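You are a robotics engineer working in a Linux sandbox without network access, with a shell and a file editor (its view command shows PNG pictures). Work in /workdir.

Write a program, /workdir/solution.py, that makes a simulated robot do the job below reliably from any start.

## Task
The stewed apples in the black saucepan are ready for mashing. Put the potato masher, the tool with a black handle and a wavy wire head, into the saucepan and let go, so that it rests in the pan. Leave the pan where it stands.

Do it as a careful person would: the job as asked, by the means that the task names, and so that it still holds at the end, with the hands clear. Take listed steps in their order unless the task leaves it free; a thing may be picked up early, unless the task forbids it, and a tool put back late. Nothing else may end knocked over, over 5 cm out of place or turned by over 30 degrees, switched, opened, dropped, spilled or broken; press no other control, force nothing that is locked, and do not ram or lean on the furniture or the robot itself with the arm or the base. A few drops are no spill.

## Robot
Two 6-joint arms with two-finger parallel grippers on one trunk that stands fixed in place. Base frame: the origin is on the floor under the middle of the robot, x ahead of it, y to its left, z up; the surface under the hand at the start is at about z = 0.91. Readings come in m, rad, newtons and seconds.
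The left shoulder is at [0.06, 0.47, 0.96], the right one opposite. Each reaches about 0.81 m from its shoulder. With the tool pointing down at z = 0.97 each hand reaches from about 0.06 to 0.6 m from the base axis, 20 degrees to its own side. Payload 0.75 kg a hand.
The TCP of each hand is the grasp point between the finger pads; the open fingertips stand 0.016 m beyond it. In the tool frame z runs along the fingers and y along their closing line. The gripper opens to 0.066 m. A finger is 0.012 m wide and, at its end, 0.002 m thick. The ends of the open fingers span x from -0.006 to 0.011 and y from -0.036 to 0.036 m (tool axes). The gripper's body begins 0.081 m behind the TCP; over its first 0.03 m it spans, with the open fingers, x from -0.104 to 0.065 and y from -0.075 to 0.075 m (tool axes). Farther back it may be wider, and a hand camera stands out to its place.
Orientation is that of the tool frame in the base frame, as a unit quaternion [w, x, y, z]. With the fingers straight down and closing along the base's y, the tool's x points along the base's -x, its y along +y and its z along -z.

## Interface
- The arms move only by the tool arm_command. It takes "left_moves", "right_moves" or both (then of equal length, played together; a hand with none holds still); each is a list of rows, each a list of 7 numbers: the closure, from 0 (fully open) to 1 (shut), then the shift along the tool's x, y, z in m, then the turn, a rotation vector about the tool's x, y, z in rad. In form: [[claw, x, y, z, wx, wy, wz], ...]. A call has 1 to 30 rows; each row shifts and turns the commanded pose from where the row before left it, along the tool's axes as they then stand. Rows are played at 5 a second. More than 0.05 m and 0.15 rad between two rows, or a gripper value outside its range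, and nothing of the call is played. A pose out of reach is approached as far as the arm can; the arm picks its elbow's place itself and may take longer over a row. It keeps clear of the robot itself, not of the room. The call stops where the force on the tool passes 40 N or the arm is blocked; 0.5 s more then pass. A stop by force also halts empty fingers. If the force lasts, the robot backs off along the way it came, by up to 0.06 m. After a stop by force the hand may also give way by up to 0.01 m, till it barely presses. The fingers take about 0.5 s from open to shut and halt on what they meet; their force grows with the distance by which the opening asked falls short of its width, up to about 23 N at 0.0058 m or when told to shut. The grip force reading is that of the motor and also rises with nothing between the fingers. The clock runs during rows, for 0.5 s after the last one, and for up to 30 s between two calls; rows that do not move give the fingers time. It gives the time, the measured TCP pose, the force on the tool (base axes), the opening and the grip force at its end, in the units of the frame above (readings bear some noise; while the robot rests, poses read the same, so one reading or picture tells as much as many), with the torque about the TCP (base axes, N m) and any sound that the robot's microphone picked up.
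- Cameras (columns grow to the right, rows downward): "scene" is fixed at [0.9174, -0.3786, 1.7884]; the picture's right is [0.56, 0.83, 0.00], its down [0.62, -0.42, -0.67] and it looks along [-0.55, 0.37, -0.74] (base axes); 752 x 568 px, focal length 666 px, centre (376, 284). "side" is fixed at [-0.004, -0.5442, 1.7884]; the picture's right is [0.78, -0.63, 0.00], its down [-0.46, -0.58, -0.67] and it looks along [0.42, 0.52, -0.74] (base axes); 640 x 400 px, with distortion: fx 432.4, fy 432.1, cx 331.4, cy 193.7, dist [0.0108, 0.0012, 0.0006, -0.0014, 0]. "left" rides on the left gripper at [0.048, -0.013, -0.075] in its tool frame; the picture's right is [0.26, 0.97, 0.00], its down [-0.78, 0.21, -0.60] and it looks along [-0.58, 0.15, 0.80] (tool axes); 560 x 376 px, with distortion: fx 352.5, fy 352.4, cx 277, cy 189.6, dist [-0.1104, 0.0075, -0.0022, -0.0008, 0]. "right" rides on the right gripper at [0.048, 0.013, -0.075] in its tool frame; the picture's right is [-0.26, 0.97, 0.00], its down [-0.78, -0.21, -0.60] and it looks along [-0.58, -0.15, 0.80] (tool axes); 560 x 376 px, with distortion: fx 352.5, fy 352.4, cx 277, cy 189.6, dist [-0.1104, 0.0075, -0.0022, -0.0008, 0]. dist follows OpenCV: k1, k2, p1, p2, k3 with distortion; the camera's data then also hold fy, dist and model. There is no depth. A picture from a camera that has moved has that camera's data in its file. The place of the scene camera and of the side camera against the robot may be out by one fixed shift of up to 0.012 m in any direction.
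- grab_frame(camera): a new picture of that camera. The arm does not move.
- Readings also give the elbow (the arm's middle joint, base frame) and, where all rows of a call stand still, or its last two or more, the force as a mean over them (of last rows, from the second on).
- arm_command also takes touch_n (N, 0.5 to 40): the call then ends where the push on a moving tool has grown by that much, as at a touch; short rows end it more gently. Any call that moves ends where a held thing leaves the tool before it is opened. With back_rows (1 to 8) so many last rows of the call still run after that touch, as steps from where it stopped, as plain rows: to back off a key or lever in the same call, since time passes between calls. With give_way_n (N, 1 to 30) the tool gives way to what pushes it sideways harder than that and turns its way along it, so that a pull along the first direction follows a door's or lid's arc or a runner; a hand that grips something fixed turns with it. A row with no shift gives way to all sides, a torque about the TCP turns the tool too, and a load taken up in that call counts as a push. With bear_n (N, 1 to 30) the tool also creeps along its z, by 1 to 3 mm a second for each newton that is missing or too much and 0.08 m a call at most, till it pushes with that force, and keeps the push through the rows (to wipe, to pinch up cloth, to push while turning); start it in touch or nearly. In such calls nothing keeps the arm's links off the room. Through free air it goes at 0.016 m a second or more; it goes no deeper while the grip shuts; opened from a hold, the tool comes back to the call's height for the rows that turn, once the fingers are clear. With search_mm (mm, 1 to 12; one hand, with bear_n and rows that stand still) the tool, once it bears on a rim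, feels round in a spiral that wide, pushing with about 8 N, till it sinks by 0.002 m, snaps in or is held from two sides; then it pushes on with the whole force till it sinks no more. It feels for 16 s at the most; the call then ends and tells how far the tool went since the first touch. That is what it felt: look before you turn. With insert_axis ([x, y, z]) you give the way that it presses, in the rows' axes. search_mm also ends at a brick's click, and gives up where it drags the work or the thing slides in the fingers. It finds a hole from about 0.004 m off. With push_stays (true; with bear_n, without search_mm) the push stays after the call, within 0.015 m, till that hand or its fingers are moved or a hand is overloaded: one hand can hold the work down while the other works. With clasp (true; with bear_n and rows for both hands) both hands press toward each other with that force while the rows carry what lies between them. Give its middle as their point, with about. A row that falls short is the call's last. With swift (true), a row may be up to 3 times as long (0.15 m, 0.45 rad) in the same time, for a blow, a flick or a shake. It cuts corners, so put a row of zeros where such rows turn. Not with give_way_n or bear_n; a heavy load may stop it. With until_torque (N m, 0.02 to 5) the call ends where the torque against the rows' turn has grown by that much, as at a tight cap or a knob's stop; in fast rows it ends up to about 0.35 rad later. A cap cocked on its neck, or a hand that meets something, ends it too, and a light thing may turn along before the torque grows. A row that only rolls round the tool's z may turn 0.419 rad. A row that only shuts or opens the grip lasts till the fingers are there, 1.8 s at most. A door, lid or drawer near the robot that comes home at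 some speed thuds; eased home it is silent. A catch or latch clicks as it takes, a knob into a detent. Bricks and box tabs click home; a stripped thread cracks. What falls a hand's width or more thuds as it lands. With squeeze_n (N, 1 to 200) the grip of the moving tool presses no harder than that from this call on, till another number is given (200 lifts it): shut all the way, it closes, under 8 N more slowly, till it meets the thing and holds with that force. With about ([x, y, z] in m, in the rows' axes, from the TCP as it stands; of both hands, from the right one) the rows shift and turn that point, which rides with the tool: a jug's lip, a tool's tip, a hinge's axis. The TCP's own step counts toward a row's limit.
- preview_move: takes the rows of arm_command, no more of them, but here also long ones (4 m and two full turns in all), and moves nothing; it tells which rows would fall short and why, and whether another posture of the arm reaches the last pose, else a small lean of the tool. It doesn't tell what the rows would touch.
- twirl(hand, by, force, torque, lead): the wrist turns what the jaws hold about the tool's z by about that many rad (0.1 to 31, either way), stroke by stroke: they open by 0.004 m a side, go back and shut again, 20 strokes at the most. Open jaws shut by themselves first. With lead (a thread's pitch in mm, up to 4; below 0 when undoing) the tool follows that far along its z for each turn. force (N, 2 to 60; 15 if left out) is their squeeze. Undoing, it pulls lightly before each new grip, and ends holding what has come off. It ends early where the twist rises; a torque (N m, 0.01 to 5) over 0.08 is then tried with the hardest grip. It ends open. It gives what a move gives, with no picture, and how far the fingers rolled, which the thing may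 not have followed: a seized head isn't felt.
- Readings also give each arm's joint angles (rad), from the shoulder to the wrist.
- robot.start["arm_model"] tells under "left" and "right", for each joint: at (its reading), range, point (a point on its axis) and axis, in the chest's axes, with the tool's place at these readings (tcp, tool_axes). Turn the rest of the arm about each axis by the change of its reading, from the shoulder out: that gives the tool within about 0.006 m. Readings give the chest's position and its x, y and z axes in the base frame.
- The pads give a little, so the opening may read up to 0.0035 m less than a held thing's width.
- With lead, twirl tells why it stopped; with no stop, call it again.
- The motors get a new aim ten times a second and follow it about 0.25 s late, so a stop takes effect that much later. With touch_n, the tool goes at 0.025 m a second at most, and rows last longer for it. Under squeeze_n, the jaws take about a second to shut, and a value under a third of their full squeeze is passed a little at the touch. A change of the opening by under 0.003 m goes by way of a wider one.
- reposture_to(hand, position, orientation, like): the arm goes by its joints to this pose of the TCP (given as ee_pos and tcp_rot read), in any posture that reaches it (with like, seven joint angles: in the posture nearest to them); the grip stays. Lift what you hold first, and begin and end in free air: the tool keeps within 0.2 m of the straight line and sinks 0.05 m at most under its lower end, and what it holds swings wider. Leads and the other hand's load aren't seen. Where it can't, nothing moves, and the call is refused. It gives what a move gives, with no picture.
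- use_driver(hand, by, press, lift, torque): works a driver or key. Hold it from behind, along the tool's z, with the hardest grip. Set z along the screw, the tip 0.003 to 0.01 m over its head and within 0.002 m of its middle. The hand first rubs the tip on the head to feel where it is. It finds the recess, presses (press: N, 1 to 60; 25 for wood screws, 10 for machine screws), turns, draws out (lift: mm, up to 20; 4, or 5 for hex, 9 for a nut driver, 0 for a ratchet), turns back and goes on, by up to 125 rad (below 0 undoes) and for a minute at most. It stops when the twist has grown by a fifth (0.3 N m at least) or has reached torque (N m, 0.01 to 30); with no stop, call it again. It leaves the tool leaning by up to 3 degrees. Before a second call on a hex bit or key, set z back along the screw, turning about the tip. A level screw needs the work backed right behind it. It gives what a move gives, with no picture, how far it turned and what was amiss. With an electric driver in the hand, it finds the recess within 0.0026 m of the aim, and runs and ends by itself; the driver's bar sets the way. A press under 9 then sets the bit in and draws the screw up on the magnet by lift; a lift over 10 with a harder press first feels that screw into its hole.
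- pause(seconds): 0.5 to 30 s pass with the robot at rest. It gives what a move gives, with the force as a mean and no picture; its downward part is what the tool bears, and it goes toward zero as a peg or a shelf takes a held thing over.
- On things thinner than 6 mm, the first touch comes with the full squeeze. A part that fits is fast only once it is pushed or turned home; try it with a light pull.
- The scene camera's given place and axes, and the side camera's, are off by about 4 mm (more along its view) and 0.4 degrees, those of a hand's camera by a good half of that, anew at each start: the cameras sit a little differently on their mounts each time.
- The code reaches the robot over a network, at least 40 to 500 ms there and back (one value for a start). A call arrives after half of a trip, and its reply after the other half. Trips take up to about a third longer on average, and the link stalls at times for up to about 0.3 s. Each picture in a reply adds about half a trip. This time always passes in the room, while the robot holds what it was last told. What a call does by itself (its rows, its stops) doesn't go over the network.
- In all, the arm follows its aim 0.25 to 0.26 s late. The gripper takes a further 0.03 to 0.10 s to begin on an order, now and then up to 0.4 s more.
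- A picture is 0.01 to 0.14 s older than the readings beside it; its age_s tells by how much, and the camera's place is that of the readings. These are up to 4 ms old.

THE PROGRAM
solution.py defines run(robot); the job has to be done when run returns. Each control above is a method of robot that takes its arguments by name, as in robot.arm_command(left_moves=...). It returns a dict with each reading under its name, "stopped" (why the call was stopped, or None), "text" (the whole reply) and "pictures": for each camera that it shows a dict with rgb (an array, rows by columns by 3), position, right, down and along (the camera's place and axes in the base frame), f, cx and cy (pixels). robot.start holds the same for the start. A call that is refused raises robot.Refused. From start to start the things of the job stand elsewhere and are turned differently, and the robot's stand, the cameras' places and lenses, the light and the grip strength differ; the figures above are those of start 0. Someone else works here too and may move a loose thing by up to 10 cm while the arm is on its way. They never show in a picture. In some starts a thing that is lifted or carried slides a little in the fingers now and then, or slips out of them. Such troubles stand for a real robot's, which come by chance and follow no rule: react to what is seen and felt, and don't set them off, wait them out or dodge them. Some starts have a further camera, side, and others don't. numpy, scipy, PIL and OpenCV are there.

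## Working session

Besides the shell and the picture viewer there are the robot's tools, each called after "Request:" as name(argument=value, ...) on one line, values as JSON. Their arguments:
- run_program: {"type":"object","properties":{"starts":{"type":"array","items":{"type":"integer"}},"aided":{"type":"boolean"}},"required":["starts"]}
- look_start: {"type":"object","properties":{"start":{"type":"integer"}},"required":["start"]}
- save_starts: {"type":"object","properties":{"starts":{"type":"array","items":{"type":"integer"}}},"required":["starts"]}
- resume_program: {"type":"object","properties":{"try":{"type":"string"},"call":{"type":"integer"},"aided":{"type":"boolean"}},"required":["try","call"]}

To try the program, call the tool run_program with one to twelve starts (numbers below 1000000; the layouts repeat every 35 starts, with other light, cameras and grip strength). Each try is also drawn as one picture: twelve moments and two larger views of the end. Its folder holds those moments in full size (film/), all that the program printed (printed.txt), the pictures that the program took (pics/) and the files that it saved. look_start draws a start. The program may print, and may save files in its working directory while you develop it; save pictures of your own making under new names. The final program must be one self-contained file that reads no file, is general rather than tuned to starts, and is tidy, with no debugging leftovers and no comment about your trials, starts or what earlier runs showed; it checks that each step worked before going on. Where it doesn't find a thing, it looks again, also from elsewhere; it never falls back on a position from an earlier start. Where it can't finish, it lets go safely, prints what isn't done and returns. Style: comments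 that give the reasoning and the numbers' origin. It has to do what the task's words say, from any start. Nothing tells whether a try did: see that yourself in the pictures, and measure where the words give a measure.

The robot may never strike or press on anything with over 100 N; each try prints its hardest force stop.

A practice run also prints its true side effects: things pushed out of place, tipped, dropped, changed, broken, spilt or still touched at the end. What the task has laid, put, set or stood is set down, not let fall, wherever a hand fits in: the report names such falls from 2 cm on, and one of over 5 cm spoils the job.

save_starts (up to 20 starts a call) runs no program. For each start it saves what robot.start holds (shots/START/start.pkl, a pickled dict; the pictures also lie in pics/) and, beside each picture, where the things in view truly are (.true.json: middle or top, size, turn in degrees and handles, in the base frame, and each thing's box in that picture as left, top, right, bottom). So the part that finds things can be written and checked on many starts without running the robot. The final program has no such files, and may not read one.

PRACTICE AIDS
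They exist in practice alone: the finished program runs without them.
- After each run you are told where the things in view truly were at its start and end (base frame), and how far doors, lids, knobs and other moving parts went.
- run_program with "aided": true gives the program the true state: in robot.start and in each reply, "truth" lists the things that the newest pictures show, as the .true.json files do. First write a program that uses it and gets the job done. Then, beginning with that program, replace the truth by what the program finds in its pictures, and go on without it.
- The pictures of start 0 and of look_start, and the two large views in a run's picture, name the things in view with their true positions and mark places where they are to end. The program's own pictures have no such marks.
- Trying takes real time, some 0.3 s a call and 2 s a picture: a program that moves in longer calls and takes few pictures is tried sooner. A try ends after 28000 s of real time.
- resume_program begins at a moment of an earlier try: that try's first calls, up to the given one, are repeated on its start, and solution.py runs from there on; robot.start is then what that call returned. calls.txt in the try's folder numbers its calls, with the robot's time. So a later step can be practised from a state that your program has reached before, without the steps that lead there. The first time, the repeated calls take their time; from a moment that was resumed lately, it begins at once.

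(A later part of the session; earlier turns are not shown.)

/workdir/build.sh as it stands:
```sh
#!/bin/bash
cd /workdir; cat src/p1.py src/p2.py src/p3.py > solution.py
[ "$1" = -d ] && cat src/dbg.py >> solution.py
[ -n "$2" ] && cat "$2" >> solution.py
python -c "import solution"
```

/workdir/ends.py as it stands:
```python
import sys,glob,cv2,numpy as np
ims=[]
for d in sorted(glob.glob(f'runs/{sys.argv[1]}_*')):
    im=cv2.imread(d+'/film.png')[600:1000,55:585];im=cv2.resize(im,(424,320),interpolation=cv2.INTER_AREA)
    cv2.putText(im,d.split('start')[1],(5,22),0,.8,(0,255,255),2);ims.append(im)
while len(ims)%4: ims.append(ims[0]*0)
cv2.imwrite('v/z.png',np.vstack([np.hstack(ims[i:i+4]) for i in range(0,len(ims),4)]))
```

Request:
run_program(starts=[114,110,3833,128], aided=true)

```text
start 114: the program ran to its end; ended at 230 s after 115 calls; force stops 0; side effects: none; picture: runs/026_start114/film.png
truly, at the start (base frame, m): potato masher middle [0.52, -0.107, 0.939], turned 115.0 degrees; saucepan middle [0.503, 0.15, 0.981], turned -84.0 degrees
truly, at the end (base frame, m): potato masher middle [0.593, 0.18, 1.017], turned -3.0 degrees; saucepan middle [0.503, 0.15, 0.981], turned -84.0 degrees
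truly, parts that move: front right burner knob turns from 0 (shut) to 245 (open) degrees: 230 at the start, 230 to 230 on the way, 230 at the end; back right burner knob turns from 0 (shut) to 245 (open) degrees: 0 at the start, 0 to 0 on the way, 0 at the end; blender rotor turns from 0 (shut) to 360 (open) degrees: 0 at the start, 0 to 0 on the way, 0 at the end
Trying again: the masher slipped out of the fingers
Done: the masher rests in the saucepan.

start 110: the program ran to its end; ended at 196 s after 80 calls; force stops 0; side effects: none; picture: runs/026_start110/film.png
truly, at the start (base frame, m): potato masher middle [0.722, -0.186, 0.941], turned -140.0 degrees; saucepan middle [0.407, 0.115, 0.981], turned -92.0 degrees; lid middle [0.6, 0.63, 1.002], turned 90.0 degrees; blender plug middle [0.63, 0.397, 0.978], turned 0.0 degrees; back right burner knob middle [0.617, -0.465, 0.926], turned to 0.0 degrees (shut 0.0, open 245.0); honey jar middle [0.6, 0.63, 0.958], turned 90.0 degrees; front right burner knob middle [0.617, -0.365, 0.926], turned to 230.0 degrees (shut 0.0, open 245.0)
truly, at the end (base frame, m): potato masher middle [0.492, 0.132, 1.017], turned 3.0 degrees; saucepan middle [0.407, 0.115, 0.981], turned -92.0 degrees; lid middle [0.6, 0.63, 1.002], turned 90.0 degrees; blender plug middle [0.63, 0.397, 0.978], turned 0.0 degrees; back right burner knob middle [0.617, -0.465, 0.926], turned to 0.0 degrees (shut 0.0, open 245.0); honey jar middle [0.6, 0.63, 0.958], turned 90.0 degrees; front right burner knob middle [0.617, -0.365, 0.926], turned to 230.0 degrees (shut 0.0, open 245.0)
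truly, parts that move: back right burner knob turns from 0 (shut) to 245 (open) degrees: 0 at the start, 0 to 0 on the way, 0 at the end; front right burner knob turns from 0 (shut) to 245 (open) degrees: 230 at the start, 230 to 230 on the way, 230 at the end; blender rotor turns from 0 (shut) to 360 (open) degrees: 0 at the start, 0 to 0 on the way, 0 at the end
Trying again: the masher slipped out of the fingers
Done: the masher rests in the saucepan.

start 3833: the program ran to its end; ended at 192 s after 77 calls; force stops 0; side effects: none; picture: runs/026_start3833/film.png
truly, at the start (base frame, m): potato masher middle [0.619, -0.183, 0.939], turned -80.0 degrees; saucepan middle [0.309, 0.139, 0.981], turned -82.0 degrees; lid middle [0.6, 0.63, 1.002], turned 90.0 degrees; blender plug middle [0.63, 0.397, 0.978], turned 0.0 degrees; back right burner knob middle [0.617, -0.465, 0.926], turned to 0.0 degrees (shut 0.0, open 245.0); honey jar middle [0.6, 0.63, 0.958], turned 90.0 degrees; front right burner knob middle [0.617, -0.365, 0.926], turned to 230.0 degrees (shut 0.0, open 245.0)
truly, at the end (base frame, m): potato masher middle [0.366, 0.148, 1.015], turned 140.0 degrees; saucepan middle [0.309, 0.139, 0.981], turned -82.0 degrees; lid middle [0.6, 0.63, 1.002], turned 90.0 degrees; blender plug middle [0.63, 0.397, 0.978], turned 0.0 degrees; back right burner knob middle [0.617, -0.465, 0.926], turned to 0.0 degrees (shut 0.0, open 245.0); honey jar middle [0.6, 0.63, 0.958], turned 90.0 degrees; front right burner knob middle [0.617, -0.365, 0.926], turned to 230.0 degrees (shut 0.0, open 245.0)
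truly, parts that move: back right burner knob turns from 0 (shut) to 245 (open) degrees: 0 at the start, 0 to 0 on the way, 0 at the end; front right burner knob turns from 0 (shut) to 245 (open) degrees: 230 at the start, 230 to 230 on the way, 230 at the end; blender rotor turns from 0 (shut) to 360 (open) degrees: 0 at the start, 0 to 0 on the way, 0 at the end
Trying again: the masher slipped out of the fingers
Done: the masher rests in the saucepan.

start 128: the program ran to its end; ended at 128 s after 60 calls; force stops 0; side effects: none; picture: runs/026_start128/film.png
truly, at the start (base frame, m): potato masher middle [0.579, -0.151, 0.939], turned -80.0 degrees; saucepan middle [0.472, 0.208, 0.981], turned -160.0 degrees; lid middle [0.65, 0.63, 1.002], turned 90.0 degrees; blender plug middle [0.68, 0.397, 0.978], turned 0.0 degrees; back right burner knob middle [0.667, -0.465, 0.926], turned to 0.0 degrees (shut 0.0, open 245.0); honey jar middle [0.65, 0.63, 0.958], turned 90.0 degrees; front right burner knob middle [0.667, -0.365, 0.926], turned to 230.0 degrees (shut 0.0, open 245.0)
truly, at the end (base frame, m): potato masher middle [0.516, 0.091, 1.017], turned -142.0 degrees; saucepan middle [0.472, 0.208, 0.981], turned -160.0 degrees; blender plug middle [0.68, 0.397, 0.978], turned 0.0 degrees; back right burner knob middle [0.667, -0.465, 0.926], turned to 0.0 degrees (shut 0.0, open 245.0)
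truly, parts that move: back right burner knob turns from 0 (shut) to 245 (open) degrees: 0 at the start, 0 to 0 on the way, 0 at the end; front right burner knob turns from 0 (shut) to 245 (open) degrees: 230 at the start, 230 to 230 on the way, 230 at the end; blender rotor turns from 0 (shut) to 360 (open) degrees: 0 at the start, 0 to 0 on the way, 0 at the end
Done: the masher rests in the saucepan.
```

```bash
cd /workdir; export OMP_NUM_THREADS=1; python ev.py 026_ 2>&1 | grep -v -E " rim " | cut -c1-72 | paste - -
```

```text
== 026_start110	  1 locate 0.70 [ 720 -185  937] [-50  -2   2] err [-2  1 -4]
  1 plan 0.74 right (0 48 1)  drag	  13 locate 0.60 [ 446 -210  937] [-35  -3   2] err [-1  0 -2]
  13 plan 1.94 right (-34 0 -1) park [ 400 -100] 135 	  33 locate 0.54 [ 430 -128  940] [140  -4   1] err [2 0 1]
  33 plan 0.83 left (30 8 1)  	  50 locate 0.47 [ 430 -131  939] [141  -4   0] err [1 0 0]
  50 plan 0.95 left (30 8 1)  	  80 locate 0.70 [ 493  131 1017] [ 98  20 -11] err [ 1 -1  0]
== 026_start114	  1 locate 0.47 [ 521 -110  940] [-155   -4    0] err [ 1 -3  1]
  15 plan 1.28 right (-10 0 1)  drag	  28 locate 0.50 [ 516 -272  936] [-152   -4    0] err [ 0 -8 -3]
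  42 plan 3.61 right (-26 -8 1) park [475 -50] 105 	  51 park/travel/follow/track/play row 11 (right hand): the held thing l
  55 locate 0.52 [ 533 -243  933] [-172   -5    0] err [ -3 -12  -6]	  69 plan 3.63 right (-18 -8 1) park [475 -50] 105 
  89 locate 0.63 [ 478 -107  937] [100  -3  -2] err [ 0 -3 -2]	  89 plan 1.94 left (30 -16 1)  
  115 locate 0.67 [ 594  177 1015] [90 23 -7] err [ 1 -3 -2]	== 026_start128
  1 locate 0.77 [ 559 -171  937] [ 9 -5  0] err [-20 -20  -2]	  15 plan 3.54 right (-34 0 -1) park [ 425 -100] 105 
  32 locate 0.61 [ 425 -169  945] [110  -5  -2] err [-17 -12   6]	  32 plan 3.46 right (22 8 1)  
  60 locate 0.77 [ 506   85 1025] [-62  24  26] err [-10  -6   8]	== 026_start3833
  1 locate 0.40 [270 385 938] [ 94  -4 -42] err [-349  568   -1]	  16 locate 0.66 [ 619 -189  950] [10 -4 -1] err [ 0 -6 11]
  16 plan 2.65 right (-42 0 -1) park [ 350 -125] 90 	  32 locate 0.68 [ 341 -165  943] [91 -6  2] err [-8 -6  4]
  32 plan 0.71 left (30 -8 1)  	  45 put_in/travel/follow/track/play row 7 (left hand): the held thing l
  49 locate 0.65 [ 342 -190  936] [87 -3 28] err [-15  -6  -4]	  49 plan 2.58 right (30 8 1)  
  77 locate 0.49 [ 366  145 1012] [-160   25   59] err [ 0 -3 -3]	
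```

```bash
cd /workdir; ./build.sh; cp solution.py sol_027.py; grep -c -i -E "truth|debug|pickle" solution.py; md5sum solution.py
```

```text
0
47026e1bb8573e8cdd7592bee08bb2d1  solution.py
```

Request:
run_program(starts=[7001,7038,7075,7112,7149,7186,7223,7260,7297,7334,7371,7408], aided=false)

```text
start 7001: the program ran to its end; ended at 127 s after 48 calls; force stops 0; side effects: none; picture: runs/027_start7001/film.png
truly, at the start (base frame, m): potato masher middle [0.456, -0.162, 0.939], turned 121.0 degrees; saucepan middle [0.456, 0.166, 0.981], turned -92.0 degrees; blender plug middle [0.68, 0.447, 0.978], turned 0.0 degrees; lid middle [0.65, 0.68, 1.002], turned 90.0 degrees; back right burner knob middle [0.667, -0.415, 0.926], turned to 0.0 degrees (shut 0.0, open 245.0)
truly, at the end (base frame, m): potato masher middle [0.547, 0.184, 1.016], turned 9.0 degrees; saucepan middle [0.456, 0.166, 0.981], turned -92.0 degrees; blender plug middle [0.68, 0.447, 0.978], turned 0.0 degrees; lid middle [0.65, 0.68, 1.002], turned 90.0 degrees; back right burner knob middle [0.667, -0.415, 0.926], turned to 0.0 degrees (shut 0.0, open 245.0)
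truly, parts that move: back right burner knob turns from 0 (shut) to 245 (open) degrees: 0 at the start, 0 to 0 on the way, 0 at the end; front right burner knob turns from 0 (shut) to 245 (open) degrees: 230 at the start, 230 to 230 on the way, 230 at the end; blender rotor turns from 0 (shut) to 360 (open) degrees: 0 at the start, 0 to 0 on the way, 0 at the end
Done: the masher rests in the saucepan.

start 7038: the program ran to its end; ended at 304 s after 96 calls; force stops 0; side effects: none; picture: runs/027_start7038/film.png
truly, at the start (base frame, m): potato masher middle [0.588, -0.143, 0.939], turned -95.0 degrees; saucepan middle [0.41, 0.087, 0.981], turned -105.0 degrees; lid middle [0.6, 0.63, 1.002], turned 90.0 degrees; blender plug middle [0.63, 0.397, 0.978], turned 0.0 degrees; back right burner knob middle [0.617, -0.465, 0.926], turned to 0.0 degrees (shut 0.0, open 245.0); honey jar middle [0.6, 0.63, 0.958], turned 90.0 degrees; front right burner knob middle [0.617, -0.365, 0.926], turned to 230.0 degrees (shut 0.0, open 245.0)
truly, at the end (base frame, m): potato masher middle [0.513, 0.029, 1.019], turned -150.0 degrees; saucepan middle [0.41, 0.087, 0.981], turned -105.0 degrees; lid middle [0.6, 0.63, 1.002], turned 90.0 degrees; blender plug middle [0.63, 0.397, 0.978], turned 0.0 degrees; back right burner knob middle [0.617, -0.465, 0.926], turned to 0.0 degrees (shut 0.0, open 245.0); honey jar middle [0.6, 0.63, 0.958], turned 90.0 degrees; front right burner knob middle [0.617, -0.365, 0.926], turned to 230.0 degrees (shut 0.0, open 245.0)
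truly, parts that move: back right burner knob turns from 0 (shut) to 245 (open) degrees: 0 at the start, 0 to 0 on the way, 0 at the end; front right burner knob turns from 0 (shut) to 245 (open) degrees: 230 at the start, 230 to 230 on the way, 230 at the end; blender rotor turns from 0 (shut) to 360 (open) degrees: 0 at the start, 0 to 0 on the way, 0 at the end
Trying again: the masher slipped out of the fingers
Trying again: the masher slipped out of the fingers
Trying again: the masher slipped out of the fingers
Done: the masher rests in the saucepan.

start 7075: the program ran to its end; ended at 370 s after 120 calls; force stops 0; side effects: none; picture: runs/027_start7075/film.png
truly, at the start (base frame, m): potato masher middle [0.722, -0.186, 0.941], turned -140.0 degrees; saucepan middle [0.407, 0.115, 0.981], turned -92.0 degrees; lid middle [0.6, 0.63, 1.002], turned 90.0 degrees; blender plug middle [0.63, 0.397, 0.978], turned 0.0 degrees; back right burner knob middle [0.617, -0.465, 0.926], turned to 0.0 degrees (shut 0.0, open 245.0); honey jar middle [0.6, 0.63, 0.958], turned 90.0 degrees; front right burner knob middle [0.617, -0.365, 0.926], turned to 230.0 degrees (shut 0.0, open 245.0)
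truly, at the end (base frame, m): potato masher middle [0.506, 0.131, 1.017], turned -10.0 degrees; saucepan middle [0.407, 0.115, 0.981], turned -92.0 degrees; lid middle [0.6, 0.63, 1.002], turned 90.0 degrees; blender plug middle [0.63, 0.397, 0.978], turned 0.0 degrees; back right burner knob middle [0.617, -0.465, 0.926], turned to 0.0 degrees (shut 0.0, open 245.0); honey jar middle [0.6, 0.63, 0.958], turned 90.0 degrees; front right burner knob middle [0.617, -0.365, 0.926], turned to 230.0 degrees (shut 0.0, open 245.0)
truly, parts that move: back right burner knob turns from 0 (shut) to 245 (open) degrees: 0 at the start, 0 to 0 on the way, 0 at the end; front right burner knob turns from 0 (shut) to 245 (open) degrees: 230 at the start, 230 to 230 on the way, 230 at the end; blender rotor turns from 0 (shut) to 360 (open) degrees: 0 at the start, 0 to 0 on the way, 0 at the end
Done: the masher rests in the saucepan.

start 7112: the program ran to its end; ended at 233 s after 85 calls; force stops 0; side effects: none; picture: runs/027_start7112/film.png
truly, at the start (base frame, m): potato masher middle [0.52, -0.081, 0.939], turned 116.0 degrees; saucepan middle [0.492, 0.161, 0.981], turned -91.0 degrees; blender plug middle [0.68, 0.547, 0.978], turned 0.0 degrees
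truly, at the end (base frame, m): potato masher middle [0.553, 0.142, 1.015], turned 126.0 degrees; saucepan middle [0.492, 0.161, 0.981], turned -91.0 degrees
truly, parts that move: front right burner knob turns from 0 (shut) to 245 (open) degrees: 230 at the start, 230 to 230 on the way, 230 at the end; back right burner knob turns from 0 (shut) to 245 (open) degrees: 0 at the start, 0 to 0 on the way, 0 at the end; blender rotor turns from 0 (shut) to 360 (open) degrees: 0 at the start, 0 to 0 on the way, 0 at the end; oven knob turns from 0 (shut) to 245 (open) degrees: 0 at the start, 0 to 0 on the way, 0 at the end
Trying again: the masher slipped out of the fingers
Done: the masher rests in the saucepan.

start 7149: the program ran to its end; ended at 135 s after 54 calls; force stops 0; side effects: none; picture: runs/027_start7149/film.png
truly, at the start (base frame, m): potato masher middle [0.52, -0.107, 0.939], turned 115.0 degrees; saucepan middle [0.503, 0.15, 0.981], turned -84.0 degrees
truly, at the end (base frame, m): potato masher middle [0.59, 0.181, 1.018], turned -7.0 degrees; saucepan middle [0.503, 0.15, 0.981], turned -84.0 degrees
truly, parts that move: front right burner knob turns from 0 (shut) to 245 (open) degrees: 230 at the start, 230 to 230 on the way, 230 at the end; back right burner knob turns from 0 (shut) to 245 (open) degrees: 0 at the start, 0 to 0 on the way, 0 at the end; blender rotor turns from 0 (shut) to 360 (open) degrees: 0 at the start, 0 to 0 on the way, 0 at the end
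Done: the masher rests in the saucepan.

start 7186: the program ran to its end; ended at 152 s after 51 calls; force stops 0; side effects: none; picture: runs/027_start7186/film.png
truly, at the start (base frame, m): potato masher middle [0.519, -0.082, 0.939], turned -50.0 degrees; saucepan middle [0.418, 0.219, 0.981], turned -120.0 degrees; blender plug middle [0.63, 0.497, 0.978], turned 0.0 degrees; back right burner knob middle [0.617, -0.365, 0.926], turned to 0.0 degrees (shut 0.0, open 245.0); lid middle [0.6, 0.73, 1.002], turned 90.0 degrees; oven knob middle [0.617, -0.655, 0.926], turned to 0.0 degrees (shut 0.0, open 245.0); front right burner knob middle [0.617, -0.265, 0.926], turned to 230.0 degrees (shut 0.0, open 245.0); honey jar middle [0.6, 0.73, 0.958], turned 90.0 degrees
truly, at the end (base frame, m): potato masher middle [0.502, 0.195, 1.017], turned -20.0 degrees; saucepan middle [0.418, 0.219, 0.981], turned -119.0 degrees; back right burner knob middle [0.617, -0.365, 0.926], turned to 0.0 degrees (shut 0.0, open 245.0)
truly, parts that move: back right burner knob turns from 0 (shut) to 245 (open) degrees: 0 at the start, 0 to 0 on the way, 0 at the end; oven knob turns from 0 (shut) to 245 (open) degrees: 0 at the start, 0 to 0 on the way, 0 at the end; front right burner knob turns from 0 (shut) to 245 (open) degrees: 230 at the start, 230 to 230 on the way, 230 at the end; blender rotor turns from 0 (shut) to 360 (open) degrees: 0 at the start, 0 to 0 on the way, 0 at the end
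Done: the masher rests in the saucepan.

start 7223: the program ran to its end; ended at 144 s after 49 calls; force stops 0; side effects: none; picture: runs/027_start7223/film.png
truly, at the start (base frame, m): potato masher middle [0.379, -0.223, 0.939], turned 79.0 degrees; saucepan middle [0.392, 0.127, 0.981], turned -156.0 degrees; blender plug middle [0.63, 0.447, 0.978], turned 0.0 degrees; back right burner knob middle [0.617, -0.415, 0.926], turned to 0.0 degrees (shut 0.0, open 245.0); lid middle [0.6, 0.68, 1.002], turned 90.0 degrees; honey jar middle [0.6, 0.68, 0.958], turned 90.0 degrees; front right burner knob middle [0.617, -0.315, 0.926], turned to 230.0 degrees (shut 0.0, open 245.0)
truly, at the end (base frame, m): potato masher middle [0.435, 0.011, 1.015], turned -143.0 degrees; saucepan middle [0.392, 0.127, 0.981], turned -155.0 degrees; back right burner knob middle [0.617, -0.415, 0.926], turned to 0.0 degrees (shut 0.0, open 245.0); front right burner knob middle [0.617, -0.315, 0.926], turned to 230.0 degrees (shut 0.0, open 245.0)
truly, parts that move: back right burner knob turns from 0 (shut) to 245 (open) degrees: 0 at the start, 0 to 0 on the way, 0 at the end; front right burner knob turns from 0 (shut) to 245 (open) degrees: 230 at the start, 230 to 230 on the way, 230 at the end; blender rotor turns from 0 (shut) to 360 (open) degrees: 0 at the start, 0 to 0 on the way, 0 at the end
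Done: the masher rests in the saucepan.

start 7260: the program ran to its end; ended at 71 s after 31 calls; force stops 0; side effects: none; picture: runs/027_start7260/film.png
truly, at the start (base frame, m): potato masher middle [0.383, -0.226, 0.939], turned 114.0 degrees; saucepan middle [0.416, 0.124, 0.981], turned -168.0 degrees; lid middle [0.6, 0.63, 1.002], turned 90.0 degrees; blender plug middle [0.63, 0.397, 0.978], turned 0.0 degrees; back right burner knob middle [0.617, -0.465, 0.926], turned to 0.0 degrees (shut 0.0, open 245.0); honey jar middle [0.6, 0.63, 0.958], turned 90.0 degrees; front right burner knob middle [0.617, -0.365, 0.926], turned to 230.0 degrees (shut 0.0, open 245.0)
truly, at the end (base frame, m): potato masher middle [0.435, -0.002, 1.019], turned -151.0 degrees; saucepan middle [0.416, 0.124, 0.981], turned -168.0 degrees; lid middle [0.6, 0.63, 1.002], turned 90.0 degrees; blender plug middle [0.63, 0.397, 0.978], turned 0.0 degrees; back right burner knob middle [0.617, -0.465, 0.926], turned to 0.0 degrees (shut 0.0, open 245.0); honey jar middle [0.6, 0.63, 0.958], turned 90.0 degrees; front right burner knob middle [0.617, -0.365, 0.926], turned to 230.0 degrees (shut 0.0, open 245.0)
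truly, parts that move: back right burner knob turns from 0 (shut) to 245 (open) degrees: 0 at the start, 0 to 0 on the way, 0 at the end; front right burner knob turns from 0 (shut) to 245 (open) degrees: 230 at the start, 230 to 230 on the way, 230 at the end; blender rotor turns from 0 (shut) to 360 (open) degrees: 0 at the start, 0 to 0 on the way, 0 at the end
Done: the masher rests in the saucepan.

start 7297: the program ran to its end; ended at 88 s after 35 calls; force stops 0; side effects: none; picture: runs/027_start7297/film.png
truly, at the start (base frame, m): potato masher middle [0.453, -0.263, 0.939], turned 89.0 degrees; saucepan middle [0.477, -0.014, 0.981], turned -104.0 degrees; lid middle [0.65, 0.58, 1.002], turned 90.0 degrees; honey jar middle [0.65, 0.58, 0.958], turned 90.0 degrees; back right burner knob middle [0.667, -0.515, 0.926], turned to 0.0 degrees (shut 0.0, open 245.0); front right burner knob middle [0.667, -0.415, 0.926], turned to 230.0 degrees (shut 0.0, open 245.0); blender plug middle [0.68, 0.347, 0.978], turned 0.0 degrees
truly, at the end (base frame, m): potato masher middle [0.559, -0.075, 1.011], turned -156.0 degrees; saucepan middle [0.477, -0.014, 0.981], turned -103.0 degrees; lid middle [0.65, 0.58, 1.002], turned 90.0 degrees; honey jar middle [0.65, 0.58, 0.958], turned 90.0 degrees; blender plug middle [0.68, 0.347, 0.978], turned 0.0 degrees; back right burner knob middle [0.667, -0.515, 0.926], turned to 0.0 degrees (shut 0.0, open 245.0); front right burner knob middle [0.667, -0.415, 0.926], turned to 230.0 degrees (shut 0.0, open 245.0)
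truly, parts that move: back right burner knob turns from 0 (shut) to 245 (open) degrees: 0 at the start, 0 to 0 on the way, 0 at the end; front right burner knob turns from 0 (shut) to 245 (open) degrees: 230 at the start, 230 to 230 on the way, 230 at the end
Done: the masher rests in the saucepan.

start 7334: the program ran to its end; ended at 80 s after 32 calls; force stops 0; side effects: none; picture: runs/027_start7334/film.png
truly, at the start (base frame, m): potato masher middle [0.45, -0.252, 0.94], turned 89.0 degrees; saucepan middle [0.381, 0.023, 0.981], turned 0.0 degrees; lid middle [0.6, 0.63, 1.002], turned 90.0 degrees; blender plug middle [0.63, 0.397, 0.978], turned 0.0 degrees; back right burner knob middle [0.617, -0.465, 0.926], turned to 0.0 degrees (shut 0.0, open 245.0); honey jar middle [0.6, 0.63, 0.958], turned 90.0 degrees; front right burner knob middle [0.617, -0.365, 0.926], turned to 230.0 degrees (shut 0.0, open 245.0)
truly, at the end (base frame, m): potato masher middle [0.394, 0.08, 1.014], turned -134.0 degrees; saucepan middle [0.38, 0.022, 0.981], turned -1.0 degrees; lid middle [0.6, 0.63, 1.002], turned 90.0 degrees; blender plug middle [0.63, 0.397, 0.978], turned 0.0 degrees; honey jar middle [0.6, 0.63, 0.958], turned 90.0 degrees; back right burner knob middle [0.617, -0.465, 0.926], turned to 0.0 degrees (shut 0.0, open 245.0); front right burner knob middle [0.617, -0.365, 0.926], turned to 230.0 degrees (shut 0.0, open 245.0)
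truly, parts that move: back right burner knob turns from 0 (shut) to 245 (open) degrees: 0 at the start, 0 to 0 on the way, 0 at the end; front right burner knob turns from 0 (shut) to 245 (open) degrees: 230 at the start, 230 to 230 on the way, 230 at the end
Done: the masher rests in the saucepan.

start 7371: the program ran to its end; ended at 82 s after 34 calls; force stops 0; side effects: none; picture: runs/027_start7371/film.png
truly, at the start (base frame, m): potato masher middle [0.447, -0.183, 0.939], turned 75.0 degrees; saucepan middle [0.432, 0.169, 0.981], turned -168.0 degrees; lid middle [0.6, 0.63, 1.002], turned 90.0 degrees; blender plug middle [0.63, 0.397, 0.978], turned 0.0 degrees; back right burner knob middle [0.617, -0.465, 0.926], turned to 0.0 degrees (shut 0.0, open 245.0); honey jar middle [0.6, 0.63, 0.958], turned 90.0 degrees; front right burner knob middle [0.617, -0.365, 0.926], turned to 230.0 degrees (shut 0.0, open 245.0)
truly, at the end (base frame, m): potato masher middle [0.448, 0.046, 1.017], turned -145.0 degrees; saucepan middle [0.432, 0.169, 0.981], turned -168.0 degrees; lid middle [0.6, 0.63, 1.002], turned 90.0 degrees; blender plug middle [0.63, 0.397, 0.978], turned 0.0 degrees; honey jar middle [0.6, 0.63, 0.958], turned 90.0 degrees; back right burner knob middle [0.617, -0.465, 0.926], turned to 0.0 degrees (shut 0.0, open 245.0); front right burner knob middle [0.617, -0.365, 0.926], turned to 230.0 degrees (shut 0.0, open 245.0)
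truly, parts that move: back right burner knob turns from 0 (shut) to 245 (open) degrees: 0 at the start, 0 to 0 on the way, 0 at the end; front right burner knob turns from 0 (shut) to 245 (open) degrees: 230 at the start, 230 to 230 on the way, 230 at the end; blender rotor turns from 0 (shut) to 360 (open) degrees: 0 at the start, 0 to 0 on the way, 0 at the end
Done: the masher rests in the saucepan.

start 7408: the program ran to its end; ended at 132 s after 48 calls; force stops 0; side effects: none; picture: runs/027_start7408/film.png
truly, at the start (base frame, m): potato masher middle [0.579, -0.151, 0.939], turned -80.0 degrees; saucepan middle [0.472, 0.208, 0.981], turned -160.0 degrees; lid middle [0.65, 0.63, 1.002], turned 90.0 degrees; blender plug middle [0.68, 0.397, 0.978], turned 0.0 degrees; back right burner knob middle [0.667, -0.465, 0.926], turned to 0.0 degrees (shut 0.0, open 245.0); honey jar middle [0.65, 0.63, 0.958], turned 90.0 degrees; front right burner knob middle [0.667, -0.365, 0.926], turned to 230.0 degrees (shut 0.0, open 245.0)
truly, at the end (base frame, m): potato masher middle [0.465, 0.131, 1.019], turned 52.0 degrees; saucepan middle [0.473, 0.208, 0.981], turned -160.0 degrees; blender plug middle [0.68, 0.397, 0.978], turned 0.0 degrees; back right burner knob middle [0.667, -0.465, 0.926], turned to 0.0 degrees (shut 0.0, open 245.0)
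truly, parts that move: back right burner knob turns from 0 (shut) to 245 (open) degrees: 0 at the start, 0 to 0 on the way, 0 at the end; front right burner knob turns from 0 (shut) to 245 (open) degrees: 230 at the start, 230 to 230 on the way, 230 at the end; blender rotor turns from 0 (shut) to 360 (open) degrees: 0 at the start, 0 to 0 on the way, 0 at the end
Done: the masher rests in the saucepan.
```

```bash
cd /workdir && md5sum solution.py sol_027.py && python ends.py 027 && ls
```

```text
47026e1bb8573e8cdd7592bee08bb2d1  solution.py
47026e1bb8573e8cdd7592bee08bb2d1  sol_027.py
bares.pkl
base_exp.py
build.sh
cal.py
clr.py
common.py
ed.py
ends.py
ev.py
exp.py
exp1.py
exp2.py
exp3.py
fing.pkl
fing.py
fitpan.py
fm.py
gr.py
gs.py
held.pkl
lg.py
mkheld.py
mkrim.py
mont.py
pans.pkl
pics
pm.py
rim.pkl
rims.pkl
rimset.py
rp.py
runs
rv.py
scenes.pkl
scenes2.pkl
sh.py
shots
sol_022.py
sol_027.py
solution.py
src
src_bak1
src_bak2
src_bak3
start0
t1.out
t1.py
t10.py
t11.py
t12.py
t13.py
t14.py
t15.py
t16.py
t17.py
t18.py
t19.py
t2.py
t20.py
t21.py
t22.py
t23.py
t24.py
t3.py
t4.py
t5.py
t6.py
t7.py
t8.py
t9.py
v
```

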